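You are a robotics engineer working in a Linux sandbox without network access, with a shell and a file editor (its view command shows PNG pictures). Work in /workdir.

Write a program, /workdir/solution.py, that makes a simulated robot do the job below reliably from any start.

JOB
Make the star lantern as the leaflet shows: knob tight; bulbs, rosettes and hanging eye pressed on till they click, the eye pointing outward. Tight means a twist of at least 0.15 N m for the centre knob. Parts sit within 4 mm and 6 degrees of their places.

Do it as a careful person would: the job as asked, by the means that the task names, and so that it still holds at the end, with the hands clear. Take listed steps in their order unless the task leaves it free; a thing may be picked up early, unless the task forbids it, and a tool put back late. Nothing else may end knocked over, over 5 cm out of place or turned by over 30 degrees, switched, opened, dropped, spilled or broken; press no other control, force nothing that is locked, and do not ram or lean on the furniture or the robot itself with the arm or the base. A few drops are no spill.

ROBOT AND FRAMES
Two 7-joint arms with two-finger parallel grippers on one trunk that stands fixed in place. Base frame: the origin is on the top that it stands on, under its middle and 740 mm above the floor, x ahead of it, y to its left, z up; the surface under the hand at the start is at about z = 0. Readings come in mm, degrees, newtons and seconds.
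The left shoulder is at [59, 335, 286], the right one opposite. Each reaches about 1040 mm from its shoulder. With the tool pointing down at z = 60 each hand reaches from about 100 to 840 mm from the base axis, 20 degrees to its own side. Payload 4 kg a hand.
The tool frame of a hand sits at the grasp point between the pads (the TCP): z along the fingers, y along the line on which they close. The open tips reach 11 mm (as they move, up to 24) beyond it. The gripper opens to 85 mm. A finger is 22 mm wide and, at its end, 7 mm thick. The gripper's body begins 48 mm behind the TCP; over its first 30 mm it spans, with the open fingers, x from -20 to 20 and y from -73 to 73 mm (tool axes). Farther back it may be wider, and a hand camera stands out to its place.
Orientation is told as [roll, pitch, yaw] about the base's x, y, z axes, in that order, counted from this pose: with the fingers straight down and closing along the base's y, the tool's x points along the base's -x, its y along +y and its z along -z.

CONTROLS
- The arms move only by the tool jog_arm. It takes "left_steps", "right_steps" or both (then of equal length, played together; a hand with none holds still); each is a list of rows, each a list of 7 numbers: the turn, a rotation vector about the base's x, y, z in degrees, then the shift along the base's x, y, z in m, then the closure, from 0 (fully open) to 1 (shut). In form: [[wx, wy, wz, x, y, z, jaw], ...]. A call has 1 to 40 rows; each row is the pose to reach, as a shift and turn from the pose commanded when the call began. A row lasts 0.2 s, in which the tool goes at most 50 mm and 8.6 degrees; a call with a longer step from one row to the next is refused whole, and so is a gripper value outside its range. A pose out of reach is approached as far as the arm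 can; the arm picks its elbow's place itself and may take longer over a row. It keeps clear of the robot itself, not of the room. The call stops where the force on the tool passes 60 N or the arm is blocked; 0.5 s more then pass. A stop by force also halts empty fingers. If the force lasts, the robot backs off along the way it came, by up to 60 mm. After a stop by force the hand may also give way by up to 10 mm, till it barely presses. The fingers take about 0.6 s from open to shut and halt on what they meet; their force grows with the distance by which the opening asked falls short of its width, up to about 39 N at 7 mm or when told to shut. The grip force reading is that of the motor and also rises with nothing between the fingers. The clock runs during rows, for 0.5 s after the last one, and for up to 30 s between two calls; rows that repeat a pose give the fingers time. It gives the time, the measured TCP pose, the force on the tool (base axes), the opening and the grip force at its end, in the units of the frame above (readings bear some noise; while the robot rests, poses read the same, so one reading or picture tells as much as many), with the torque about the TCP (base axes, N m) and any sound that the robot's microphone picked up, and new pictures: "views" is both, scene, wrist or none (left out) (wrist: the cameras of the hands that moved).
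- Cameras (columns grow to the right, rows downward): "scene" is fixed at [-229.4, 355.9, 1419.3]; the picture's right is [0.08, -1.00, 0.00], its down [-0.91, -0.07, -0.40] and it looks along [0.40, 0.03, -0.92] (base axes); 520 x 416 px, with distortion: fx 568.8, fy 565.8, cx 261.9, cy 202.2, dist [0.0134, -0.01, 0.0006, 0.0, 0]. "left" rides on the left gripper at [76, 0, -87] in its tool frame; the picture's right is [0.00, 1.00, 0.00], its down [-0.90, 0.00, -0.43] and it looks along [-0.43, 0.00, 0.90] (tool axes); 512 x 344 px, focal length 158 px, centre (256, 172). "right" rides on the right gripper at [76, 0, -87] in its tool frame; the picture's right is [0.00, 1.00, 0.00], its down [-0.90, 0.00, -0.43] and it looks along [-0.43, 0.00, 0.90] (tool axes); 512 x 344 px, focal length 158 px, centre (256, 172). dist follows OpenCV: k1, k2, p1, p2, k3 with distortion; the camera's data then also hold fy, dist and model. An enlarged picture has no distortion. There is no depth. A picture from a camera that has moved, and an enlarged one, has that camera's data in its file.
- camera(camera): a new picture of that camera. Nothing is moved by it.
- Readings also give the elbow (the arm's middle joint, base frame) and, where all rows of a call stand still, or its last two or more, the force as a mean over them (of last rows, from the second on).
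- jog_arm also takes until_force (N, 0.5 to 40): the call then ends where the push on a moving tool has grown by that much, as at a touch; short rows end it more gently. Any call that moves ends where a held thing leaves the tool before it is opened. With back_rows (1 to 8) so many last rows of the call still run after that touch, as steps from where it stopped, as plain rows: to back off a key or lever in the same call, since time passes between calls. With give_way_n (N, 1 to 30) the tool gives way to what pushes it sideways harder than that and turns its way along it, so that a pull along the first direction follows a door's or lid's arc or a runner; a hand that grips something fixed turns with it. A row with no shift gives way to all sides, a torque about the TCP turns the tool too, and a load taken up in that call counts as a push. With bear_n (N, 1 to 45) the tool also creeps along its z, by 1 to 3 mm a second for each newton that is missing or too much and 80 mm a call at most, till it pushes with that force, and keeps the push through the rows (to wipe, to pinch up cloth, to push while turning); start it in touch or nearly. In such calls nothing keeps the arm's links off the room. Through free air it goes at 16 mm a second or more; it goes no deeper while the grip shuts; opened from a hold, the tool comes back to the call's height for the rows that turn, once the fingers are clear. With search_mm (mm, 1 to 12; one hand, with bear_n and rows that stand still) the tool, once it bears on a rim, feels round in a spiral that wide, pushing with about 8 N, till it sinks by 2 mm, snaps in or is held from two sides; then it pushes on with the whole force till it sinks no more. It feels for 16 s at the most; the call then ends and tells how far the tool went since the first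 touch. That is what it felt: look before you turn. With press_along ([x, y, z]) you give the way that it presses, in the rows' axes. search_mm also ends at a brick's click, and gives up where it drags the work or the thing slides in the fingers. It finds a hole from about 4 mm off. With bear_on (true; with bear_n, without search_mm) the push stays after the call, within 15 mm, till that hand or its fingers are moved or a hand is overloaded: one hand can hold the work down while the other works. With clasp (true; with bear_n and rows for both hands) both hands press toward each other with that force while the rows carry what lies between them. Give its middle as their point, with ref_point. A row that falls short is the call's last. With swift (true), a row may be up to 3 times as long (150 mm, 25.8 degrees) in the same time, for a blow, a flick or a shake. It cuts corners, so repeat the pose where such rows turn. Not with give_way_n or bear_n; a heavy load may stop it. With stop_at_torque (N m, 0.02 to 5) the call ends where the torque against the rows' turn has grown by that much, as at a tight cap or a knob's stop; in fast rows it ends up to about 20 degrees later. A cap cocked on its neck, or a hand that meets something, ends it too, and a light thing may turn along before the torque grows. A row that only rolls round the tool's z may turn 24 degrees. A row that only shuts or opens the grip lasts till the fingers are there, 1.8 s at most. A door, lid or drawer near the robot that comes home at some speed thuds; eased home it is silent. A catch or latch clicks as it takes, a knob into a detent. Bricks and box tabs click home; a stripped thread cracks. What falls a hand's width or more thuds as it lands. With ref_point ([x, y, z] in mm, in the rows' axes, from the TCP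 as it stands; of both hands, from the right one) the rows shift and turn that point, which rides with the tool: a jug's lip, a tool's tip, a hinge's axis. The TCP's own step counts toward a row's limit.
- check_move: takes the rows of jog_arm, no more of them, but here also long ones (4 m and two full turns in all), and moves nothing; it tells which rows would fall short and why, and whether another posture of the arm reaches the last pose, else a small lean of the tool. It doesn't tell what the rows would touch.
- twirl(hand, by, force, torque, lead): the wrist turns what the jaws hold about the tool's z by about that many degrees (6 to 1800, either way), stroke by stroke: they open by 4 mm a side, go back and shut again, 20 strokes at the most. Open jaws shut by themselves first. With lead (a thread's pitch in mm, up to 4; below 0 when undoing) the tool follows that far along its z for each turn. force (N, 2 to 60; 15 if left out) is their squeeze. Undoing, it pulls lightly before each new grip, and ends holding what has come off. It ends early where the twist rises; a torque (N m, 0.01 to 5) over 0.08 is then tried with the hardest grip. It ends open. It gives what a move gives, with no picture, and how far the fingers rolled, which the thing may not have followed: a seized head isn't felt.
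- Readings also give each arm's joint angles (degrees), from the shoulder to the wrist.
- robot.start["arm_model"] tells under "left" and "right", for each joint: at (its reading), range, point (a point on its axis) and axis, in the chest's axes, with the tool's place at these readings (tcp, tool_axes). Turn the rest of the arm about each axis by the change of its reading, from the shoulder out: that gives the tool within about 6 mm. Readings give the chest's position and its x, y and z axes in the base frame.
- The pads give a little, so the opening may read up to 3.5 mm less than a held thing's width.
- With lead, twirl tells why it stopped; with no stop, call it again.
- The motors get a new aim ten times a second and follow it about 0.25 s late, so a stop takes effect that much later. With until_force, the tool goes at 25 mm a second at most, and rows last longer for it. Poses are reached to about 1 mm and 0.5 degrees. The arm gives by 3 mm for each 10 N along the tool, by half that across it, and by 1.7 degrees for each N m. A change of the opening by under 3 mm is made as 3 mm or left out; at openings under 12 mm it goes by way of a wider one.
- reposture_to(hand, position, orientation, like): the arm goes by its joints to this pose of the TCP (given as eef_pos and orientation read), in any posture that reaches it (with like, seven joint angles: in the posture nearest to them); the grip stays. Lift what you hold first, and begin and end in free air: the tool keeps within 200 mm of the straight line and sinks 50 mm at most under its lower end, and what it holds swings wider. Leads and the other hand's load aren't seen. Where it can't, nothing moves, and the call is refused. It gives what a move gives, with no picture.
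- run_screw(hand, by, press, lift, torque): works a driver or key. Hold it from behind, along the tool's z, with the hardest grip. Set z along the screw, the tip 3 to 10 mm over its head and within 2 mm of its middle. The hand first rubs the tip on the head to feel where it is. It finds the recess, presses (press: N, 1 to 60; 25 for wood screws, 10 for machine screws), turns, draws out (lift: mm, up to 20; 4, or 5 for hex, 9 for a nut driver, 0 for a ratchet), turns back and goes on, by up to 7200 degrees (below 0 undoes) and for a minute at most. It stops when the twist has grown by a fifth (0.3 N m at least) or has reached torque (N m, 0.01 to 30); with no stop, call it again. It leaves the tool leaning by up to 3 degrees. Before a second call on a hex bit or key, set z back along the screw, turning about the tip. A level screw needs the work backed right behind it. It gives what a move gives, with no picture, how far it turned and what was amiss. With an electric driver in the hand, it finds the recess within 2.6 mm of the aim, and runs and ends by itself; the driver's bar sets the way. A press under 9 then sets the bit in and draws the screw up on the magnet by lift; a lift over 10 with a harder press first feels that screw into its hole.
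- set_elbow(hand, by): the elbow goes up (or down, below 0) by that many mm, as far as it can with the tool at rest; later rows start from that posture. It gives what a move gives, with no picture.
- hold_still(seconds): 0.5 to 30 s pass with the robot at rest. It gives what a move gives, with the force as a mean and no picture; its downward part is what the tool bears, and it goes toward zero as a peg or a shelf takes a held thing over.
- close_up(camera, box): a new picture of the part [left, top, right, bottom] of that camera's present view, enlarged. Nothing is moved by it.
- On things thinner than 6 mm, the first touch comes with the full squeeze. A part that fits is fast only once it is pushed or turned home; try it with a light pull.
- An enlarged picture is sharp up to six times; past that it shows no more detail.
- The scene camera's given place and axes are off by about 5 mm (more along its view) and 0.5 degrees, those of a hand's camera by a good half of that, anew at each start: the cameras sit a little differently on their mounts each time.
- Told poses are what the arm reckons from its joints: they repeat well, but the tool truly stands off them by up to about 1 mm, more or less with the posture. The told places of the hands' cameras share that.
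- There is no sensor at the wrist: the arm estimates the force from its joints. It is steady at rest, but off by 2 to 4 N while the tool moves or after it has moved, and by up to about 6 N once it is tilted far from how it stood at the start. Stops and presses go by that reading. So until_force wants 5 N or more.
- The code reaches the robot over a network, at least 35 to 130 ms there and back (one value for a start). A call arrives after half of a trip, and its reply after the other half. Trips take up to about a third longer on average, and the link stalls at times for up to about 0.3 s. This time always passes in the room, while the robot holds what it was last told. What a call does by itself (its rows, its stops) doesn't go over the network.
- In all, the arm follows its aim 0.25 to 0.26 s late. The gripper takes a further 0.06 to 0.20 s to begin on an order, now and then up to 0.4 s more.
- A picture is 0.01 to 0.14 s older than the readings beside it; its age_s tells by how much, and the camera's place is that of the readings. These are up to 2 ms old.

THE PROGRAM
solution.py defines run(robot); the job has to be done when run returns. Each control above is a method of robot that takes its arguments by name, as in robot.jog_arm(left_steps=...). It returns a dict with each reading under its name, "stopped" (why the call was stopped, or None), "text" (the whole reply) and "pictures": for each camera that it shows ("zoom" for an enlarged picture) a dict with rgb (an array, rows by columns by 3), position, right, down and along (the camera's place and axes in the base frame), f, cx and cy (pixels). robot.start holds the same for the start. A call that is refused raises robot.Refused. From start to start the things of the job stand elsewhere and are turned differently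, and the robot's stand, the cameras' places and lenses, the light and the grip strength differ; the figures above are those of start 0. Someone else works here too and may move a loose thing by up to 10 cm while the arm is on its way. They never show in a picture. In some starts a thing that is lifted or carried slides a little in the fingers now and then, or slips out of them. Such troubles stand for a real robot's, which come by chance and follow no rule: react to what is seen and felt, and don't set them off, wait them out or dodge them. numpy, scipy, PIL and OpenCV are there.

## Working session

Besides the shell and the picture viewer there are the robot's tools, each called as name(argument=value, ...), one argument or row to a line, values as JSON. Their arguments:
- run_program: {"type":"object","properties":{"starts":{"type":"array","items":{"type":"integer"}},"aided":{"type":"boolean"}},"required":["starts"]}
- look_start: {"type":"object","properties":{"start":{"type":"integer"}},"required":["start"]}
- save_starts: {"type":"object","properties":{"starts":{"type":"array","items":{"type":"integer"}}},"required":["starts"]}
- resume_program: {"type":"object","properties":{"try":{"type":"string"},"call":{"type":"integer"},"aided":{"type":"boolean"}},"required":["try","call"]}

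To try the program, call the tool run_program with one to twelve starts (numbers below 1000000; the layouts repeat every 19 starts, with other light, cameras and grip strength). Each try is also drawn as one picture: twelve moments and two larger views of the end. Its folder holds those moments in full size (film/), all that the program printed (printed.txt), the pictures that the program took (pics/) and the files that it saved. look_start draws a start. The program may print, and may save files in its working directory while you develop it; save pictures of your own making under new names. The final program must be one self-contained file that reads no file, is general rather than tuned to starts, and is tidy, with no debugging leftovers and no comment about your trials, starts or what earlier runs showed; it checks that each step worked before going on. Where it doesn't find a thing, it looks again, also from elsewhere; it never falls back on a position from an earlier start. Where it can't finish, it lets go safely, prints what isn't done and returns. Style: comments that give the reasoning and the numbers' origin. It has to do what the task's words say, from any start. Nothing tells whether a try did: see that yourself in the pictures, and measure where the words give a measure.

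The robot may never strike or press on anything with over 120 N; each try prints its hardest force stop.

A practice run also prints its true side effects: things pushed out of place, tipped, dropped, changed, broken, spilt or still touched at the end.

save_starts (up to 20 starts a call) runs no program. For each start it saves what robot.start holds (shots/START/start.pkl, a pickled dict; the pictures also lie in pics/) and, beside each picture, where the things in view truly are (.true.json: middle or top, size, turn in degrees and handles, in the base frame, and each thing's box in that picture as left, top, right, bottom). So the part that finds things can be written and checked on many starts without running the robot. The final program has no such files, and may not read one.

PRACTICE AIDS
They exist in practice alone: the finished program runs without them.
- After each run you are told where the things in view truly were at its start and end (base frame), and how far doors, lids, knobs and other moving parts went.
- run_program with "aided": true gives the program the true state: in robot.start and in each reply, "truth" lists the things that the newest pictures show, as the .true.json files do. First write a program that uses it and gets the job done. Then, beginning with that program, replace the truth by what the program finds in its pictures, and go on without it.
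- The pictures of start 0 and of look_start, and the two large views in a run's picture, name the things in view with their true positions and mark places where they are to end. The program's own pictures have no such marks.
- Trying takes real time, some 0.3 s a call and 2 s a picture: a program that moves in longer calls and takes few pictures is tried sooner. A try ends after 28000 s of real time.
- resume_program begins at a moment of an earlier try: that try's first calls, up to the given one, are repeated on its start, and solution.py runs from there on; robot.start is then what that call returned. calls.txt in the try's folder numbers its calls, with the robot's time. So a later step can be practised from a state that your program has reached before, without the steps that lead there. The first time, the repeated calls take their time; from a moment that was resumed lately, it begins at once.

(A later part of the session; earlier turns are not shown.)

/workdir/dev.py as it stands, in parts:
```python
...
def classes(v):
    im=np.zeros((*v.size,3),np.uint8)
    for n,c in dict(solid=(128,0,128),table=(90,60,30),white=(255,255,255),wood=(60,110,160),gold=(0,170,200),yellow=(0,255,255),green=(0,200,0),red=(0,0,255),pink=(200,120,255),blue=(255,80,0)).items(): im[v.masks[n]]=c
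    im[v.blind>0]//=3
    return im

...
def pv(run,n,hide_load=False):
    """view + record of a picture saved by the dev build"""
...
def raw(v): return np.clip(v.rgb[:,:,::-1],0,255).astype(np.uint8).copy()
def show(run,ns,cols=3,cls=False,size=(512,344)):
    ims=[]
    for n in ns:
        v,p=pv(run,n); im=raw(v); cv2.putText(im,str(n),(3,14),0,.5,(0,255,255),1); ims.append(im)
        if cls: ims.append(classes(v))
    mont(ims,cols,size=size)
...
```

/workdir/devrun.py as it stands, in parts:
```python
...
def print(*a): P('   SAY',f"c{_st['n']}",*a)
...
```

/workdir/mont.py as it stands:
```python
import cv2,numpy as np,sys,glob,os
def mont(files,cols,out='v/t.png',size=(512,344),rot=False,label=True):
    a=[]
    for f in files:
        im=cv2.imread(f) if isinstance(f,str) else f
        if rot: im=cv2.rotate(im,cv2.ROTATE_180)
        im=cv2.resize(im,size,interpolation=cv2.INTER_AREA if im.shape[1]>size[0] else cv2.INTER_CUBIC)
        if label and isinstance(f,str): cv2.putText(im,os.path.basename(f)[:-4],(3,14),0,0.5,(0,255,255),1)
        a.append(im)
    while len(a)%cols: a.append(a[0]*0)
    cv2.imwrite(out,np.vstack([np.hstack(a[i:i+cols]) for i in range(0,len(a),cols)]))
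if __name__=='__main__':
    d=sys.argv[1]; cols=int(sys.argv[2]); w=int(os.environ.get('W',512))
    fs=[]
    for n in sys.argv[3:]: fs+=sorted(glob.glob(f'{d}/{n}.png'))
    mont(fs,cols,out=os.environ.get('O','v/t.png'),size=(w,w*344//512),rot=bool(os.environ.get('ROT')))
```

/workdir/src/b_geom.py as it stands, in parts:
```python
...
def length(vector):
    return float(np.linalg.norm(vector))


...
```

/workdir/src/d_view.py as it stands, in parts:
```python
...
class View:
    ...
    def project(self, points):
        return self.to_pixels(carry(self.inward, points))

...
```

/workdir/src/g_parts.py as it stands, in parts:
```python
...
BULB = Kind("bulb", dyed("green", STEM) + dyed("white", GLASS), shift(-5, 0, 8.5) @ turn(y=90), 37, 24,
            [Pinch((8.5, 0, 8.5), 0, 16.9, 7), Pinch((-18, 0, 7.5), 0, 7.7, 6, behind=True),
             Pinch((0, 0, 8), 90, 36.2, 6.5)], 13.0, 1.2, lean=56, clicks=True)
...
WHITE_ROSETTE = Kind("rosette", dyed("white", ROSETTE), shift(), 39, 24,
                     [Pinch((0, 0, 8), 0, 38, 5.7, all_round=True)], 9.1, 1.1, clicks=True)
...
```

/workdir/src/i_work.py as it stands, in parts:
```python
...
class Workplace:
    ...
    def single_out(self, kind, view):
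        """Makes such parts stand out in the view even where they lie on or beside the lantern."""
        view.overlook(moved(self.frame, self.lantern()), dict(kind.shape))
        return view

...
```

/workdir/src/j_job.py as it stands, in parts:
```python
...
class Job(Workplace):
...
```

```bash
cd /workdir && W=150 ./seg 021_start110 9 | grep -vE "locate|short|way c" | head -70; ./p <<'E'
show('021_start110',[481,486,490,495,499,514],size=(440,296))
E
```

```text
== 9 bulb c555 t851 frame [396.7 -38.4] -0.5
 p0579 ANYWAY 0.44 [ 259.5 -836.2 34.4] [ 262.8 -835.7 30. ] tilt 52 head -82 low 13.9
 p0591 ANYWAY 0.43 [ 264.5 -911.3 30.2] [ 266.1 -914.3 28.3] tilt 34 head 98 low 15.6
 p0596 fit_frame True 0.98 [-1.3 3.7 0.1 -0.1 0.1 0.7] 
 p0601 fit_frame True 0.94 [-0.9 -0.4 0.3 0. -0.2 -0.3] 
 p0614 ANYWAY 0.08 [ 682.8 -314.5 37.4] [ 679.1 -316.5 36.7] tilt 2 head -16 low 28.1
 p0621 fit_frame True 0.97 [ 1. -1.8 -0. -0. -0. 0.3] 
 p0699 ANYWAY 0.47 [ 262.6 -842.5 35.7] [ 267.8 -842.6 30.6] tilt 38 head 114 low 17.0
 p0712 ANYWAY 0.43 [ 269.5 -839.9 26.4] [ 270.8 -840.1 25.8] tilt 30 head 169 low 14.1
 p0737 ANYWAY 0.41 [ 268.6 -905.3 24.3] [ 270.9 -907.5 25.8] tilt 35 head 179 low 12.9
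 p0748 ANYWAY 0.46 [ 270.6 -907.1 25.3] [ 271.1 -908.5 25.6] tilt 35 head -179 low 12.7
 c749 t1202 jog_a {} F [-0.7, -1.7, 1.5] Mz 0.04 w 85.2 0.0 ['right hand out of reach, approached as far as the arm can: row 7 (row 7: joint 6 at its 
 p0767 fit_frame True 0.97 [-0.1 -0. -0.1 -0. 0. 0.1] 
 p0817 fit_frame True 0.98 [ 0.1 -2.3 -0.1 0.1 0. -0.3] 
 p0819 measure_lying 0.40 [0.2 0.2 0. 0. 0. 4.5] 
 p0828 ANYWAY 0.40 [375. 34.1 14.7] [374.4 30.7 13.7] tilt 46 head -80 low -1.0
 p0833 fit_frame True 0.93 [-0.7 0.4 0. -0. -0.1 -0.2] 
 p0844 ANYWAY 0.51 [374.8 34.1 9.4] [375.2 31.9 13.7] tilt 52 head -81 low -1.8
 plan 1.92 right RESCUE1 [342.5 155.7] tilt 0 | lean 32 str 0.02 intr 0.29 | lean 20 str 0.07 intr 0.00
 p0853 measure_lying 0.51 [ 0.6 -0.5 0. -0. -0. 0.1] 
 SAY c857 bulb: the fingers didn't get hold of it
== 9 bulb c857 t1373 frame [394.7 -38.9] -0.1
 p0862 fit_frame True 0.95 [ 1.3 -0.1 0.7 0. 0.1 0.3] 
 p0871 ANYWAY 0.46 [367.5 33.8 8. ] [370.7 32.6 13.9] tilt 45 head -37 low -0.6
 p0876 fit_frame True 0.97 [-0.7 -0. -0.2 0.1 0.1 0. ] 
 p0888 ANYWAY 0.66 [370.2 33.7 12.4] [372. 31.3 12.6] tilt 24 head -73 low 1.0
 plan 2.77 right RESCUE2 [344.3 162.5] tilt 0 | lean 24 str 0.03 intr 0.05 | lean 20 str 0.06 intr 0.00
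 slide? [ -3.6 -20.7 0. ] part [-22.9 70.5 12.6]
 p0892 fit_frame True 0.89 [ 0.5 1.2 0.6 0.1 0.2 -0.1] 
 CENTRE 8.0 right True 7.2
 c896 t1427 jog_a {'until_force': 15} F [-0.3, 2.4, -0.2] Mz -0.15 w 7.2 40.7 
 p0903 fit_frame True 0.98 [ 0.2 0.8 -0.1 -0. 0. 0.4] 
 RESULT bulb GAVEUP 348Traceback (most recent call last):
  File "/workdir/_snip.py", line 2, in <module>
    show('021_start110',[481,486,490,495,499,514],size=(440,296))
    ~~~~^^^^^^^^^^^^^^^^^^^^^^^^^^^^^^^^^^^^^^^^^^^^^^^^^^^^^^^^^
  File "/workdir/dev.py", line 88, in show
    v,p=pv(run,n); im=raw(v); cv2.putText(im,str(n),(3,14),0,.5,(0,255,255),1); ims.append(im)
        ~~^^^^^^^
  File "/workdir/dev.py", line 75, in pv
    p=pickle.load(open(f'/workdir/runs/{run}/p{int(n):04d}.pkl','rb')); p['rgb']=cv2.imdecode(p['rgb'],-1)
                  ~~~~^^^^^^^^^^^^^^^^^^^^^^^^^^^^^^^^^^^^^^^^^^^^^^^
FileNotFoundError: [Errno 2] No such file or directory: '/workdir/runs/021_start110/p0486.pkl'
```

```bash
cd /workdir && cat >> dev.py <<'E'
def pics(run,a=0,b=9999): return [n for n in sorted(int(os.path.basename(f)[1:5]) for f in glob.glob(f'/workdir/runs/{run}/p*.pkl')) if a<=n<=b]
def things(p):
    tr=p['truth']; return (tr['things'] if isinstance(tr,dict) else tr) or []
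def job_of(p):
    j=Job.__new__(Job); j.frame=p['frame']; j.mounted=p['mounted']; return j
E
./p <<'E'
r='021_start110'; ns=pics(r,478,490); print(ns)
v,p=pv(r,490); print([t for t in things(p) if 'bulb' in t['name'] and abs(t['centre'][0]-374)<12 and abs(t['centre'][1]-33)<12])
ims=[]
for n in [ns[1]]+ns[-2:]:
    v,p=pv(r,n); ims.append(raw(v))
for n in [ns[1]]+ns[-2:]:
    v,p=pv(r,n); job_of(p).single_out(BULB,v); ims.append(classes(v))
mont(ims,3,size=(440,296))
E
```

```text
[478, 479, 480, 481, 485, 490]
[{'name': 'fairy bulb', 'centre': [375.0, 28.0, 14.0], 'size': [17.0, 17.0, 36.0], 'yaw': -176.0, 'tilt': 126, 'foot_top_z': [-4.0, 32.0]}]
```

View /workdir/v/t.png

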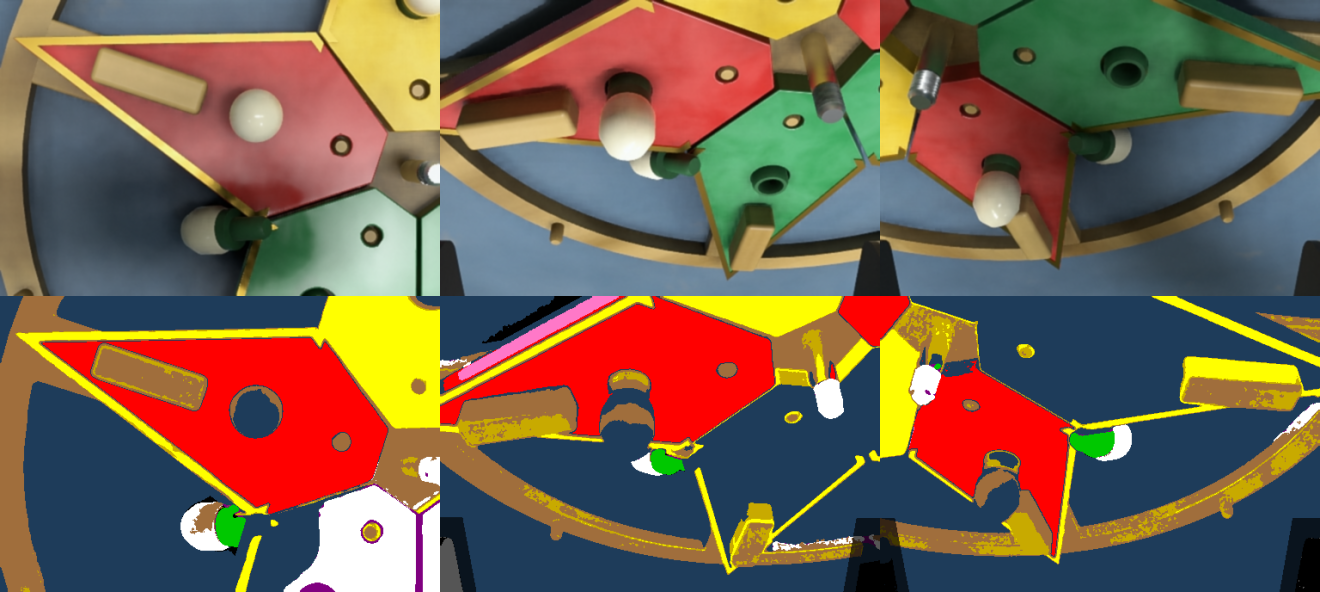

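```bash
cd /workdir && for s in 105 106 103 102; do echo "--- $s"; W=130 ./seg 021_start$s 11 "DROP|SAY|ANYWAY|plan|slide|CENTRE|RESULT" | head -24; done
```

```text
--- 105
 plan 0.03 right direct | lean 0 str 0.03 intr 0.00 | lean 0 str 0.00 intr 0.00
 DROP knob [ 0.3 -0.2 69.3]
 SAY c699 knob: it slipped in the fingers
 p0716 ANYWAY 0.79 [460.8 -94.9 13.9] [458.5 -93.4 12.8] tilt 111 head -22 low -0.2
 plan 7.69 right RESCUE0 [ 536.6 -194. ] tilt 80 | lean 31 str 0.07 intr 0.34 | lean 55 str 0.13 intr 0.00
 p0749 ANYWAY 0.84 [ 546.2 -205.8 15.9] [ 544.8 -204.4 13.9] tilt 68 head 116 low -2.2
 plan 0.38 right RESCUE0 [ 540. -200.] tilt 0 | lean 33 str 0.03 intr 0.00 | lean 35 str 0.09 intr 0.00
 p0782 ANYWAY 0.98 [ 538.9 -201.1 14.6] [ 539. -201.2 9.8] tilt 180 head 179 low 0.3
 plan 5.28 left RESCUE0 [ 533.1 -200. ] tilt 100 | lean 45 str 0.08 intr 0.00 | lean 35 str 0.06 intr 0.00
 p0822 ANYWAY 1.00 [ 542.9 -203.5 14.8] [ 544.5 -203.5 12.3] tilt 112 head 163 low -0.6
 plan 4.59 right RESCUE0 [ 260. -193.9] tilt 60 | lean 11 str 0.14 intr 0.00 | lean 45 str 0.01 intr 0.01
 p0864 ANYWAY 0.76 [ 263.4 -225.7 15.4] [ 263. -224.8 14.2] tilt 58 head 96 low -2.2
 plan 22.86 left RESCUE0 [ 217.9 -278.8] tilt 20 | lean 37 str 0.02 intr 1.41 | lean 40 str 0.04 intr 0.00
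 p0900 ANYWAY 0.98 [ 226.1 -303.5 16.2] [ 226.5 -305.9 10.5] tilt 154 head 177 low -0.5
 plan 4.95 left RESCUE0 [ 223.4 -314. ] tilt 80 | lean 35 str 0.10 intr 0.00 | lean 40 str 0.04 intr 0.00
 SAY c950 knob: the arm couldn't reach
 p1032 ANYWAY 0.96 [ 209.4 -341.6 14.8] [ 210.1 -341.9 9.8] tilt 179 head 179 low 0.2
 plan 5.21 left RESCUE0 [ 223.4 -434. ] tilt 80 | lean 46 str 0.08 intr 0.00 | lean 55 str 0.12 intr 0.00
 RESULT knob GAVEUP 370
--- 106
 plan 0.40 right direct | lean 0 str 0.23 intr 0.00 | lean 0 str 0.00 intr 0.00
 DROP knob [-0.5 -0.2 69.1]
 SAY c961 knob: it slipped in the fingers
 p1000 ANYWAY 0.49 [436.5 -87.6 35. ] [434.7 -88.6 33.7] tilt 13 head -81 low 21.3
 plan 23.50 right RELAY0 [ 540. -240.] | lean 20 str 0.00 intr 2.55 | lean 20 str 0.02 intr 0.00
 slide? [-21.4 18. 0. ] part [ 42.4 -46.9 9.3]
 CENTRE 8.0 right True 7.2
 p1036 ANYWAY 0.21 [430.7 -76.5 17.4] [426.8 -72.9 15.8] tilt 42 head -86 low -0.3
 p1059 ANYWAY 0.34 [421.7 -75.1 32.3] [418. -74. 33.] tilt 45 head -32 low 16.8
 p1127 ANYWAY 0.33 [420.6 -74.8 24.8] [422.7 -70.3 21.4] tilt 28 head -180 low 6.7
 plan 20.04 left RELAY0 [460. 160.] | lean 20 str 0.01 intr 2.32 | lean 20 str 0.00 intr 0.00
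 slide? [-13.2 4.8 0. ] part [ 57.1 -48.5 9.4]
 CENTRE 8.0 left True 7.2
 p1176 ANYWAY 0.12 [ 270. -580.9 43. ] [ 271.9 -577.3 44.4] tilt 24 head -119 low 30.3
 p1258 ANYWAY 0.27 [406.3 -64.5 26.8] [407. -65. 24.2] tilt 33 head -157 low 8.9
 plan 20.05 left RELAY0 [460. 160.] | lean 20 str 0.01 intr 2.32 | lean 20 str 0.00 intr 0.00
 SAY c1266 knob: the fingers didn't get hold of it
 p1282 ANYWAY 0.33 [406.4 -66.1 30.4] [405.3 -67.3 31.8] tilt 99 head 139 low 18.3
 p1351 ANYWAY 0.25 [415.3 -66.7 27.5] [412.5 -66.7 28.1] tilt 95 head -117 low 14.5
 p1374 ANYWAY 0.07 [ 393.7 -567.3 4.5] [ 398.1 -565.8 0.8] tilt 29 head -122 low -14.0
 p1440 ANYWAY 0.33 [409.3 -70.1 29.1] [405.5 -67.2 32.2] tilt 93 head -177 low 18.7
 SAY c1446 knob: it isn't in sight
 RESULT knob GAVEUP 505
--- 103
 plan 0.00 left direct | lean 0 str 0.00 intr 0.00 | lean 0 str 0.00 intr 0.00
 DROP knob [ 9.8 -137.8 69.2]
 SAY c1364 knob: it slipped in the fingers
 p1381 ANYWAY 0.57 [429.6 165.5 17. ] [429.1 166.2 15.7] tilt 33 head -176 low 0.4
 plan 1.35 left RESCUE0 [500. 80.] tilt 0 | lean 23 str 0.08 intr 0.00 | lean 20 str 0.00 intr 0.00
 p1413 ANYWAY 0.99 [499.7 79.1 15. ] [499.6 79.1 9.7] tilt 179 head -178 low 0.2
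 plan 5.05 left RESCUE0 [496.6 74. ] tilt 80 | lean 44 str 0.02 intr 0.00 | lean 55 str 0.10 intr 0.00
 p1448 ANYWAY 0.88 [507.9 101.8 14.6] [507.8 102.5 9.6] tilt 180 head -179 low 0.1
 plan 5.06 left RESCUE0 [496.6 74. ] tilt 80 | lean 45 str 0.02 intr 0.00 | lean 55 str 0.10 intr 0.00
 p1482 ANYWAY 0.76 [499.9 88.7 16.1] [498.5 87.6 14. ] tilt 70 head -132 low -1.8
 plan 0.41 left RESCUE0 [500. 80.] tilt 0 | lean 35 str 0.09 intr 0.00 | lean 35 str 0.02 intr 0.00
 p1515 ANYWAY 0.99 [500.3 81.3 15.1] [500.3 81.3 9.8] tilt 180 head -180 low 0.3
 plan 5.05 left RESCUE0 [496.6 74. ] tilt 80 | lean 45 str 0.02 intr 0.00 | lean 55 str 0.10 intr 0.00
 p1548 ANYWAY 0.84 [507.6 84.6 16.3] [506.5 83. 14. ] tilt 71 head -120 low -1.9
 plan 0.39 left RESCUE0 [500. 80.] tilt 0 | lean 36 str 0.09 intr 0.00 | lean 35 str 0.02 intr 0.00
 p1581 ANYWAY 0.98 [500.6 80.5 14.8] [500.6 80.3 9.6] tilt 179 head -179 low 0.0
 plan 5.05 left RESCUE0 [496.6 74. ] tilt 80 | lean 44 str 0.02 intr 0.00 | lean 55 str 0.10 intr 0.00
 p1616 ANYWAY 0.93 [515.9 98. 14.8] [515.8 98. 9.5] tilt 179 head -178 low -0.0
 plan 5.05 left RESCUE0 [496.6 74. ] tilt 80 | lean 45 str 0.02 intr 0.00 | lean 55 str 0.10 intr 0.00
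 SAY c1633 knob: no grip suits it
 p1650 ANYWAY 0.88 [511.1 101.9 14.9] [511.2 102.5 9.5] tilt 180 head -180 low 0.0
 plan 5.06 left RESCUE0 [496.6 74. ] tilt 80 | lean 45 str 0.02 intr 0.00 | lean 55 str 0.10 intr 0.00
 p1685 ANYWAY 0.90 [513.1 99.8 14.8] [513. 100.1 9.8] tilt 180 head 179 low 0.3
 plan 5.05 left RESCUE0 [496.6 74. ] tilt 80 | lean 45 str 0.02 intr 0.00 | lean 55 str 0.10 intr 0.00
--- 102
 plan 0.00 right direct | lean 0 str 0.00 intr 0.00 | lean 0 str 0.00 intr 0.00
 DROP knob [ 38.8 -88.8 69. ]
 SAY c1003 knob: it slipped in the fingers
 p1019 ANYWAY 0.65 [ 473.2 -142.8 13.6] [ 471.8 -141.4 12.4] tilt 84 head 153 low -2.0
 plan 1.29 right RESCUE0 [ 540. -195.5] tilt 40 | lean 6 str 0.08 intr 0.00 | lean 50 str 0.10 intr 0.00
 p1054 ANYWAY 1.00 [ 538.8 -211.8 15. ] [ 538.9 -211.8 9.9] tilt 179 head 176 low 0.3
 plan 5.14 right RESCUE0 [ 540. -193.1] tilt 80 | lean 60 str 0.14 intr 0.00 | lean 40 str 0.02 intr 0.00
 p1086 ANYWAY 1.00 [ 544.4 -225.9 15.2] [ 544.5 -225.7 9.9] tilt 179 head -177 low 0.4
 plan 5.11 right RESCUE0 [ 536.6 -234. ] tilt 80 | lean 44 str 0.02 intr 0.00 | lean 55 str 0.14 intr 0.00
 p1118 ANYWAY 1.00 [ 550.3 -264. 15.4] [ 550.3 -264. 10. ] tilt 180 head -175 low 0.4
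 plan 5.11 right RESCUE0 [ 540. -286.9] tilt 80 | lean 45 str 0.02 intr 0.00 | lean 55 str 0.13 intr 0.15
 p1151 ANYWAY 0.99 [ 546.2 -256.2 14.7] [ 546.4 -254. 9.9] tilt 179 head -178 low 0.3
 plan 5.11 right RESCUE0 [ 536.6 -234. ] tilt 80 | lean 44 str 0.02 intr 0.00 | lean 55 str 0.14 intr 0.00
 p1185 ANYWAY 1.00 [ 548.6 -263.7 14.9] [ 548.5 -263.8 9.8] tilt 179 head -178 low 0.3
 plan 5.12 right RESCUE0 [ 540. -286.9] tilt 80 | lean 45 str 0.02 intr 0.00 | lean 55 str 0.13 intr 0.16
 p1216 ANYWAY 1.00 [ 540. -277.8 16.3] [ 540.2 -275.4 13.4] tilt 90 head 158 low -0.2
 plan 0.97 right RESCUE0 [ 538.8 -277.9] tilt 20 | lean 15 str 0.04 intr 0.00 | lean 55 str 0.15 intr 0.00
 p1247 ANYWAY 1.00 [ 540.4 -278.5 10. ] [ 540.3 -278.6 9.8] tilt 1 head -17 low 0.0
 plan 0.01 right direct | lean 0 str 0.00 intr 0.00 | lean 0 str 0.00 intr 0.00
 CENTRE 26.9 right True 25.6
 RESULT knob ok 332
```

```bash
cd /workdir && for a in "100 17" "101 17" "102 12" "102 14" "110 16" "108 11"; do set -- $a; echo "--- $a"; W=110 ./seg 021_start$1 $2 "DROP|SAY|ANYWAY|plan|slide|CENTRE|RESULT" | sed -E 's/ANYWAY ([0-9.]+) \[[^]]*\]/ANY \1/; s/ str [0-9.]+//g; s/ head [-0-9]+//' | head -22; done
```

```text
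--- 100 17
 plan 6.42 left RELAY1 [ 470.4 -246. ] | lean 20 intr 0.02 | lean 20 intr 0.00
 plan 0.35 right direct | lean 20 intr 0.00 | lean 20 intr 0.00
 DROP eye [179.5 0.1 43.8]
 SAY c1450 eye: it slipped in the fingers
 p1469 ANY 0.97 [566.7 -72.1 7. ] tilt 166 low 0.8
 plan 18.19 right RESCUE0 [ 540. -222.4] tilt 80 | lean 32 intr 1.16 | lean 55 intr 0.00
 slide? [ 10.5 -18.2 0. ] part [187.5 20.2 7.1]
 CENTRE 26.9 right True 25.6
 p1500 ANY 0.94 [570.4 -71.7 7.2] tilt 166 low 1.0
 plan 37.92 right RESCUE0 [ 540. -230.4] tilt 120 | lean 14 intr 1.83 | lean 60 intr 0.64
 p1532 ANY 0.99 [ 541.3 -189. 7.1] tilt 166 low 0.9
 plan 5.03 right RESCUE0 [ 540. -262.4] tilt 80 | lean 31 intr 0.05 | lean 55 intr 0.00
 p1563 ANY 0.99 [ 552.7 -193.8 7.7] tilt 0 low 0.6
 plan 0.34 right direct | lean 20 intr 0.00 | lean 20 intr 0.00
 RESULT eye ok 186
--- 101 17
 SAY c1268 eye: the arm couldn't reach
 plan 5.41 right RELAY1 [ 390.4 -366. ] | lean 35 intr 0.00 | lean 35 intr 0.00
 plan 0.24 right direct | lean 20 intr 0.00 | lean 20 intr 0.00
 DROP eye [ 137.7 -190.1 70.1]
 SAY c1352 eye: it slipped in the fingers
 p1368 ANY 0.99 [ 494.1 -279.2 7.7] tilt 0 low 0.5
 plan 2.46 right RELAY1 [ 460. -292.] | lean 0 intr 0.00 | lean 0 intr 0.00
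 p1399 ANY 0.99 [ 459.2 -280.9 7.3] tilt 0 low 0.2
 plan 0.27 right direct | lean 20 intr 0.00 | lean 20 intr 0.00
 SAY c1433 eye: it isn't on its seat
 p1450 ANY 0.16 [531.1 -88.2 21.8] tilt 66 low -0.5
 p1469 ANY 0.52 [535.2 -87.1 27.1] tilt 50 low 7.5
 plan 16.05 left RESCUE0 [408. 160.] tilt 0 | lean 24 intr 1.22 | lean 35 intr 0.00
 p1505 ANY 0.99 [422.1 155.4 7.1] tilt 0 low -0.1
 plan 0.33 left direct | lean 0 intr 0.00 | lean 0 intr 0.03
 RESULT eye ok 265
--- 102 12
 plan 0.01 right direct | lean 0 intr 0.00 | lean 0 intr 0.00
 DROP rosette [119.5 86.9 48.1]
 SAY c1334 rosette: it slipped in the fingers
 p1351 ANY 0.77 [515.4 38.3 13.9] tilt 179 low 2.9
 plan 5.04 right RESCUE0 [533.2 123.9] tilt 80 | lean 44 intr 0.00 | lean 55 intr 0.00
 p1387 ANY 0.69 [521. 127.6 13.9] tilt 170 low 2.1
 plan 4.97 left RESCUE0 [536.1 113.2] tilt 80 | lean 35 intr 0.00 | lean 55 intr 0.00
 p1432 ANY 0.78 [545. 121.9 19.4] tilt 79 low -0.5
 plan 0.87 left RESCUE0 [540. 120.] tilt 0 | lean 36 intr 0.00 | lean 45 intr 0.20
 p1463 ANY 0.78 [541.4 122.1 11.1] tilt 3 low -0.9
 plan 0.01 left direct | lean 0 intr 0.00 | lean 0 intr 0.00
 RESULT rosette ok 170
--- 102 14
 p1539 ANY 0.74 [ 434.2 -253.9 11.1] tilt 2 low -0.6
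 plan 0.03 right direct | lean 0 intr 0.00 | lean 0 intr 0.00
 DROP rosette [-36.1 128. 70.6]
 SAY c1553 rosette: it slipped in the fingers
 p1570 ANY 0.71 [382.7 49.1 19.5] tilt 29 low 1.1
 plan 0.13 right RESCUE0 [380. 160.] tilt 0 | lean 29 intr 0.00 | lean 0 intr 0.00
 p1602 ANY 0.60 [384.5 164.6 19.6] tilt 35 low 0.2
 plan 0.18 right RESCUE0 [380. 160.] tilt 0 | lean 15 intr 0.00 | lean 20 intr 0.00
 p1635 ANY 0.61 [368.7 160.4 19.3] tilt 43 low -1.1
 plan 0.24 right RESCUE0 [380. 160.] tilt 0 | lean 24 intr 0.00 | lean 20 intr 0.00
 p1667 ANY 0.62 [390.7 159.4 20. ] tilt 57 low -1.3
 plan 0.28 right RESCUE0 [420. 240.] tilt 0 | lean 37 intr 0.00 | lean 20 intr 0.00
 p1700 ANY 0.64 [419.2 243.6 19.7] tilt 26 low 1.9
 plan 0.16 left RESCUE0 [420. 240.] tilt 0 | lean 9 intr 0.00 | lean 35 intr 0.00
 p1736 ANY 0.66 [408.7 240.3 17.8] tilt 14 low 2.8
 plan 0.06 left RESCUE0 [420. 240.] tilt 0 | lean 6 intr 0.00 | lean 20 intr 0.00
 p1767 ANY 0.64 [416.2 240. 18.4] tilt 21 low 1.5
 plan 0.16 right RESCUE0 [380. 200.] tilt 0 | lean 21 intr 0.00 | lean 0 intr 0.00
 p1804 ANY 0.59 [375.3 192.8 19.8] tilt 34 low 0.5
 plan 0.17 right RESCUE0 [380. 200.] tilt 0 | lean 34 intr 0.00 | lean 0 intr 0.00
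 SAY c1820 rosette: no grip suits it
 p1836 ANY 0.61 [388.1 207. 18.9] tilt 26 low 1.0
--- 110 16
 p1324 ANY 0.76 [ 196.5 -378.8 11. ] tilt 4 low -1.3
 plan 0.35 left direct | lean 20 intr 0.00 | lean 20 intr 0.00
 DROP rosette [-144.4 -51.4 74. ]
 SAY c1343 rosette: it slipped in the fingers
 p1362 ANY 0.65 [ 216.7 -150.3 20. ] tilt 56 low -1.3
 plan 0.27 left RESCUE0 [ 220. -200.] tilt 0 | lean 36 intr 0.00 | lean 20 intr 0.00
 p1395 ANY 0.58 [ 221. -198.7 19.6] tilt 35 low 0.1
 plan 0.15 left RESCUE0 [ 220. -200.] tilt 0 | lean 15 intr 0.00 | lean 20 intr 0.00
 p1429 ANY 0.61 [ 216.7 -202.7 19.3] tilt 124 low 2.8
 plan 1.25 right RESCUE0 [ 461.4 -282.4] tilt 20 | lean 50 intr 0.00 | lean 55 intr 0.00
 p1469 ANY 0.82 [ 456.6 -276.5 11.1] tilt 3 low -0.8
 plan 0.12 right direct | lean 20 intr 0.00 | lean 20 intr 0.00
 RESULT rosette ok 190
--- 108 11
 plan 0.58 right direct | lean 0 intr 0.00 | lean 0 intr 0.00
 DROP knob [110.8 -32.8 70.8]
 SAY c1489 knob: it slipped in the fingers
 p1505 ANY 0.90 [ 406.1 -136.5 9.1] tilt 1 low -0.7
 plan 2.10 right RELAY0 [500. -40.] | lean 20 intr 0.30 | lean 20 intr 0.00
 p1535 ANY 1.00 [501.1 -41. 9.3] tilt 1 low -0.4
 plan 0.16 left direct | lean 0 intr 0.00 | lean 0 intr 0.00
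 CENTRE 26.9 left True 26.8
 SAY c1747 knob: it wouldn't get tight
 CENTRE 26.9 left True 25.6
 RESULT knob ok 424
```

```bash
cd /workdir && cat >> dev.py <<'E'
def event(run,n,kind):
    """the three views of the ANYWAY fit that ended at picture n, and the true thing"""
    import re
    line=[l for l in open(f'/workdir/runs/{run}/log.txt') if f'p{n:04d} ANYWAY' in l][0]
    mid=np.array(re.findall(r'\[([^]]*)\]',line)[0].split(),float)
    ns=pics(run,n-40,n); c=[]
    for m in ns[:-2]:
        v,p=pv(run,m)
        if v.f>170: c.append((length(v.project(mid)-[256,172]),m))
    near=[m for d,m in c if d<130]; first=near[-1] if near else min(c)[1]
    vs=[]
    for m in (first,*ns[-2:]):
        v,p=pv(run,m); vs.append(job_of(p).single_out(kind,v))
    word=kind.name.split()[-1]
    t=min([t for t in things(p) if word in t['name']],key=lambda t:length(t['centre']-mid),default=None)
    return vs,mid,t,p
E
./p <<'E'
ims=[]
for r,n in (('021_start102',1602),('021_start102',1700),('021_start110',1395)):
    vs,mid,t,p=event(r,n,WHITE_ROSETTE); print(mid,t)
    for v in vs:
        u=v.project(mid).astype(int); im=raw(v)[max(u[1]-86,0):u[1]+86,max(u[0]-86,0):u[0]+86]; ims.append(im)
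for r,n in (('021_start102',1387),('021_start102',1432),('021_start110',1429)):
    vs,mid,t,p=event(r,n,WHITE_ROSETTE); print(mid,t)
    for v in vs:
        u=v.project(mid).astype(int); im=raw(v)[max(u[1]-86,0):u[1]+86,max(u[0]-86,0):u[0]+86]; ims.append(im)
mont(ims,6,size=(258,258))
E
```

```text
[385.5 164.1  20.6] {'name': 'white rosette', 'centre': [386.0, 165.0, 11.0], 'size': [36.0, 36.0, 22.0], 'yaw': 161.0, 'tilt': 180, 'foot_top_z': [0.0, 22.0]}
[419.2 242.5  20.1] None
[ 222.5 -199.1   20.2] {'name': 'white rosette', 'centre': [223.0, -200.0, 11.0], 'size': [36.0, 36.0, 22.0], 'yaw': -164.0, 'tilt': 180, 'foot_top_z': [0.0, 22.0]}
[520.6 128.1  20.1] {'name': 'white rosette', 'centre': [520.0, 129.0, 11.0], 'size': [36.0, 36.0, 22.0], 'yaw': -90.0, 'tilt': 180, 'foot_top_z': [0.0, 22.0]}
[543.6 117.9  23.9] {'name': 'white rosette', 'centre': [545.0, 122.0, 18.0], 'size': [36.0, 36.0, 22.0], 'yaw': -50.0, 'tilt': 81, 'foot_top_z': [-7.0, 43.0]}
[ 218.  -205.8   23.4] {'name': 'white rosette', 'centre': [217.0, -203.0, 14.0], 'size': [36.0, 36.0, 22.0], 'yaw': 164.0, 'tilt': 131, 'foot_top_z': [-13.0, 40.0]}
```

View /workdir/v/t.png

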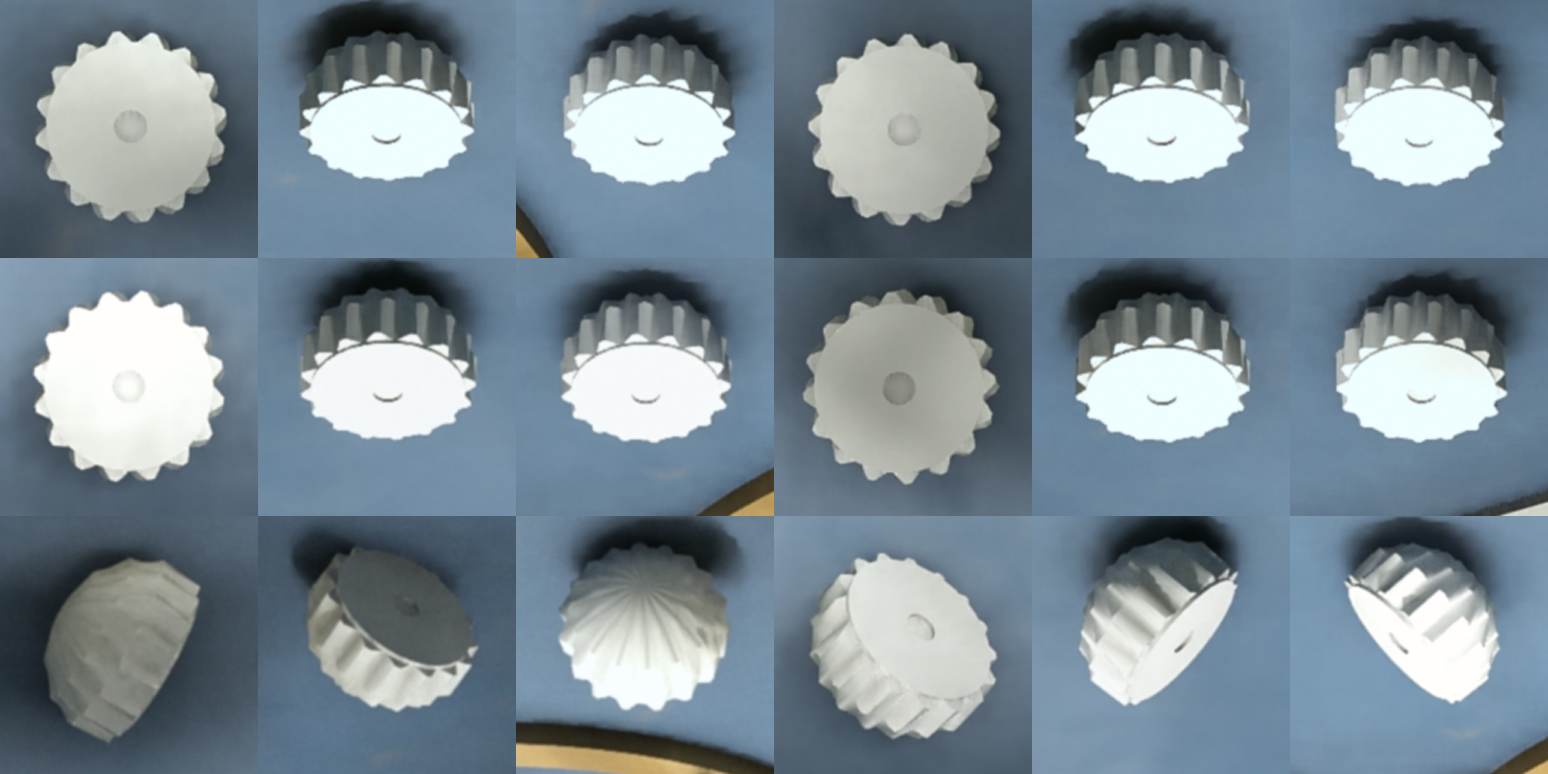

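```bash
cd /workdir && f() { echo "--- $*"; W=150 ./seg 021_start$1 $2 "$3" | sed -E 's/ANYWAY ([0-9.]+) \[[^]]*\]/ANY \1/; s/ str [0-9.]+//g; s/ head [-0-9]+//; s/ t[0-9]+ jog_a//; s/ row [0-9]+ \((left|right) hand\)//' | head -$4; }; f 108 3 "==|DROP|SAY|ANYWAY|plan|slide|CENTRE|RESULT|jog_a|lies_on" 26;  f 111 4 "DROP|SAY|ANYWAY|plan|slide|CENTRE|RESULT|lies_on" 22; f 103 0 "SAY|ANYWAY|plan|slide|CENTRE|RESULT|lies_on|jog_a" 22
```

```text
--- 108 3 ==|DROP|SAY|ANYWAY|plan|slide|CENTRE|RESULT|jog_a|lies_on 26
== 3 green point c191 t290 frame [396.2 -40. ] 0.2
 plan 0.10 right direct | lean 0 intr 0.00 | lean 0 intr 0.00
 c214 {'until_force': 6} [ 0.4 -0.5 -0.2] F [-1.8, 2.1, 4.6] Mz 0.37 w 12.0 25.7 
 p0218 lies_on_seat 0.99 [-0.2 -0.4 0.8 -0.3 0.2 -1. ] 
--- 111 4 DROP|SAY|ANYWAY|plan|slide|CENTRE|RESULT|lies_on 22
 p0322 ANY 0.95 [628.1 346.7 10.7] tilt 0 low -0.3
 plan 0.13 left direct | lean 0 intr 0.00 | lean 0 intr 0.00
 DROP green point [-55.6 -32.1 70.9]
 SAY c336 green point: it slipped in the fingers
 p0352 ANY 0.38 [340.3 -61.3 12.5] tilt 171 low -2.8
 p0369 ANY 0.35 [337. -65.8 36.8] tilt 20 low 3.5
 p0436 ANY 0.29 [345.9 -65.6 22.5] tilt 137 low 0.6
 p0445 ANY 0.27 [353.4 -64.9 23.5] tilt 131 low -1.1
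 p0463 ANY 0.49 [337.9 -65.6 32.6] tilt 22 low 7.1
 p0475 ANY 0.25 [344.5 -65.6 33.2] tilt 5 low 16.8
 p0556 ANY 0.26 [350.4 -65.7 28.5] tilt 40 low -4.3
 p0565 ANY 0.39 [334.8 -68.9 31.3] tilt 25 low 8.6
 p0581 ANY 0.41 [341.3 -62.5 31.6] tilt 16 low 8.5
 p0594 ANY 0.29 [341.9 -68.9 25.1] tilt 129 low 1.5
 SAY c594 green point: it isn't in sight
 p0650 ANY 0.17 [325.3 -78.1 24.3] tilt 42 low -0.9
 p0660 ANY 0.20 [326.9 -77.2 26.9] tilt 38 low 2.8
 p0677 ANY 0.35 [336.6 -65.1 38.1] tilt 10 low 17.9
 p0753 ANY 0.26 [346.2 -61.3 29.8] tilt 35 low 1.4
 p0769 ANY 0.43 [340.8 -63.2 29.6] tilt 14 low 7.8
 p0782 ANY 0.22 [352.2 -61.1 27.2] tilt 134 low 3.2
 SAY c782 green point: it isn't in sight
--- 103 0 SAY|ANYWAY|plan|slide|CENTRE|RESULT|lies_on|jog_a 22
 plan 2.61 left RELAY1 [249.5 461.8] | lean 35 intr 0.00 | lean 35 intr 0.00
 c129 {'until_force': 6} F [-1.8, -0.1, 2.0] Mz 0.19 w 37.8 28.9: touch 
 plan 0.32 left direct | lean 20 intr 0.00 | lean 20 intr 0.00
 c149 {} [-70.2 129.8 51.8] F [-0.6, -0.6, -0.8] Mz 0.08 w 0.0 22.1: the held thing left the tool; the commanded pose is
 REFUSED jog_arm None 0 0 row 1 steps farther than a row can; nothing moved
 SAY c149 yellow point: row 1 steps farther than a row can; nothing moved
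 c154 {'until_force': 6} [-211.9 210.3 -10.7] F [1.0, 0.8, 0.2] Mz 0.1 w 10.1 0.2 
 plan 2.72 left RELAY1 [260. 459.] | lean 35 intr 0.00 | lean 35 intr 0.00
 slide? [ 21.4 -18. 0. ] part [ 6.9 157.4 10.5]
 CENTRE 8.0 left True 7.0
 c226 {'until_force': 15} F [-2.2, 2.0, -0.8] Mz 0.16 w 7.0 28.9 
 plan 1.36 left direct | lean 0 intr 0.49 | lean 0 intr 0.00
 c244 {'until_force': 8} F [-2.3, 0.0, 2.6] Mz 0.08 w 21.1 0.1: touch 
 c245 {'until_force': 8} F [-0.9, -0.1, 2.5] Mz 0.08 w 21.1 0.1: touch 
 SAY c246 yellow point: the fingers didn't get hold of it
 p0261 ANY 0.87 [406.1 421.3 14.3] tilt 10 low -0.0
 plan 1.70 left direct | lean 20 intr 0.34 | lean 20 intr 0.00
 c268 {'until_force': 8} F [-1.3, -0.8, 2.9] Mz 0.2 w 21.1 0.1: touch 
 SAY c269 yellow point: the fingers didn't get hold of it
 p0287 ANY 0.88 [406.3 421.3 14.3] tilt 10 low 0.1
 plan 1.77 left direct | lean 0 intr 0.49 | lean 0 intr 0.00
 c293 {'until_force': 8} F [-1.5, -0.4, 2.4] Mz 0.19 w 20.7 0.0: touch 
```

```bash
cd /workdir && f() { echo "--- $*"; W=150 ./seg 021_start$1 $2 "$3" | sed -E 's/ANYWAY ([0-9.]+) \[[^]]*\]/ANY \1/; s/ str [0-9.]+//g; s/ head [-0-9]+//; s/ t[0-9]+ jog_a//; s/ row [0-9]+ \((left|right) hand\)//' | head -$4; }; f 108 4 "==|DROP|SAY|ANYWAY|plan|slide|CENTRE|RESULT|jog_a|lies_on" 36; ./p <<'E'
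ims=[]
for r,ns in (('021_start103',[242,252,266]),('021_start111',[343,347,352])):
    for n in ns:
        n=min(pics(r),key=lambda m:abs(m-n)); v,p=pv(r,n); im=raw(v); cv2.putText(im,str(n),(3,14),0,.5,(0,255,255),1); ims.append(im)
    print([t for t in things(p) if t.get('tilt') or 'yellow' in t['name']])
mont(ims,3,size=(440,296))
E
```

```text
--- 108 4 ==|DROP|SAY|ANYWAY|plan|slide|CENTRE|RESULT|jog_a|lies_on 36
== 4 green point c218 t323 frame [397.8 -40.6] 0.6
 plan 0.13 left direct | lean 0 intr 0.00 | lean 0 intr 0.00
 DROP green point [-6.9 7.7 70.7]
 SAY c241 green point: it slipped in the fingers
== 4 green point c242 t356 frame [397.8 -40.6] 0.6
 p0259 ANY 0.21 [413.3 -9.6 37.2] tilt 34 low -9.2
 p0267 ANY 0.15 [414. 7.9 20. ] tilt 8 low 0.7
 plan 16.39 left direct | lean 0 intr 2.17 | lean 0 intr 0.00
 c273 {'until_force': 8} F [-1.2, 1.4, 2.2] Mz -0.01 w 21.6 0.1: touch 
 c274 {'until_force': 8} F [-0.8, 1.2, 1.6] Mz 0.0 w 21.6 0.1: touch 
 SAY c275 green point: the fingers didn't get hold of it
== 4 green point c275 t404 frame [394.9 -39.7] 0.3
 p0289 ANY 0.11 [415.5 3. 14.6] tilt 4 low 0.3
 plan 16.40 left direct | lean 0 intr 2.17 | lean 0 intr 0.00
 c295 {'until_force': 8} F [-1.6, 0.7, 2.4] Mz 0.02 w 21.6 0.2: touch 
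 c296 {'until_force': 8} F [-1.0, 1.5, 2.2] Mz 0.03 w 21.6 0.4: touch 
 SAY c297 green point: the fingers didn't get hold of it
== 4 green point c297 t433 frame [394.6 -40. ] 0.3
 p0311 ANY 0.14 [416.1 3.8 13.1] tilt 5 low 0.6
 plan 16.44 left direct | lean 20 intr 2.17 | lean 20 intr 0.00
 c317 {'until_force': 8} F [-0.2, 2.3, 1.7] Mz 0.06 w 21.2 0.5: touch 
 c318 {'until_force': 8} F [-0.8, 0.9, 1.1] Mz 0.01 w 21.2 0.3: touch 
 SAY c319 green point: the fingers didn't get hold of it
== 4 green point c319 t462 frame [394.8 -40.2] 0.3
 p0333 ANY 0.14 [416. 4. 13.4] tilt 7 low -0.4
 plan 16.52 right direct | lean 20 intr 2.17 | lean 20 intr 0.00
 c344 {'until_force': 8} F [-1.1, 1.9, -0.3] Mz 0.22 w 20.8 0.3: touch 
 c345 {'until_force': 8} F [-1.6, 2.6, 0.0] Mz 0.22 w 20.8 0.2: touch 
 SAY c346 green point: the fingers didn't get hold of it
== 4 green point c346 t506 frame [394.6 -40.1] 0.3
 p0360 ANY 0.14 [426.1 -1.1 20.8] tilt 92 low -14.5
 plan 16.59 right direct | lean 0 intr 2.17 | lean 0 intr 0.00
 c366 {'until_force': 8} F [-1.1, 1.5, 0.0] Mz 0.3 w 20.8 0.1: touch 
 c367 {'until_force': 8} F [-1.3, 1.9, -0.3] Mz 0.14 w 20.8 0.1: touch 
 SAY c368 green point: the fingers didn't get hold of it
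== 4 green point c368 t531 frame [397. -40.7] 0.3
[{'name': 'yellow star point', 'centre': [406.0, 421.0, 14.0], 'size': [134.0, 69.0, 21.0], 'yaw': 10.0, 'tilt': 9, 'foot_top_z': [-5.0, 33.0]}, {'name': 'fairy bulb', 'centre': [247.0, 78.0, 9.0], 'size': [17.0, 17.0, 36.0], 'yaw': -141.0, 'tilt': 90, 'foot_top_z': [0.0, 17.0]}, {'name': 'fairy bulb', 'centre': [401.0, 43.0, 9.0], 'size': [17.0, 17.0, 36.0], 'yaw': 96.0, 'tilt': 90, 'foot_top_z': [0.0, 17.0]}, {'name': 'fairy bulb', 'centre': [173.0, -171.0, 9.0], 'size': [17.0, 17.0, 36.0], 'yaw': 164.0, 'tilt': 90, 'foot_top_z': [0.0, 17.0]}, {'name': 'fairy bulb', 'centre': [582.0, -95.0, 9.0], 'size': [17.0, 17.0, 36.0], 'yaw': -179.0, 'tilt': 90, 'foot_top_z': [0.0, 17.0]}, {'name': 'fairy bulb', 'centre': [243.0, -13.0, 9.0], 'size': [17.0, 17.0, 36.0], 'yaw': -156.0, 'tilt': 90, 'foot_top_z': [0.0, 17.0]}]
[{'name': 'yellow star point', 'centre': [476.0, -40.0, 18.0], 'size': [134.0, 69.0, 21.0], 'yaw': -1.0, 'tilt': 0, 'foot_top_z': [8.0, 29.0]}, {'name': 'green star point', 'centre': [338.0, -65.0, 33.0], 'size': [134.0, 69.0, 21.0], 'yaw': -141.0, 'tilt': 23, 'foot_top_z': [-3.0, 68.0]}, {'name': 'fairy bulb', 'centre': [149.0, -149.0, 9.0], 'size': [17.0, 17.0, 36.0], 'yaw': 4.0, 'tilt': 90, 'foot_top_z': [0.0, 17.0]}, {'name': 'fairy bulb', 'centre': [235.0, -252.0, 9.0], 'size': [17.0, 17.0, 36.0], 'yaw': -58.0, 'tilt': 90, 'foot_top_z': [0.0, 17.0]}, {'name': 'fairy bulb', 'centre': [560.0, -339.0, 9.0], 'size': [17.0, 17.0, 36.0], 'yaw': -99.0, 'tilt': 90, 'foot_top_z': [0.0, 17.0]}, {'name': 'fairy bulb', 'centre': [527.0, -464.0, 9.0], 'size': [17.0, 17.0, 36.0], 'yaw': 141.0, 'tilt': 90, 'foot_top_z': [0.0, 17.0]}, {'name': 'fairy bulb', 'centre': [418.0, -343.0, 9.0], 'size': [17.0, 17.0, 36.0], 'yaw':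 71.0, 'tilt': 90, 'foot_top_z': [0.0, 17.0]}]
```

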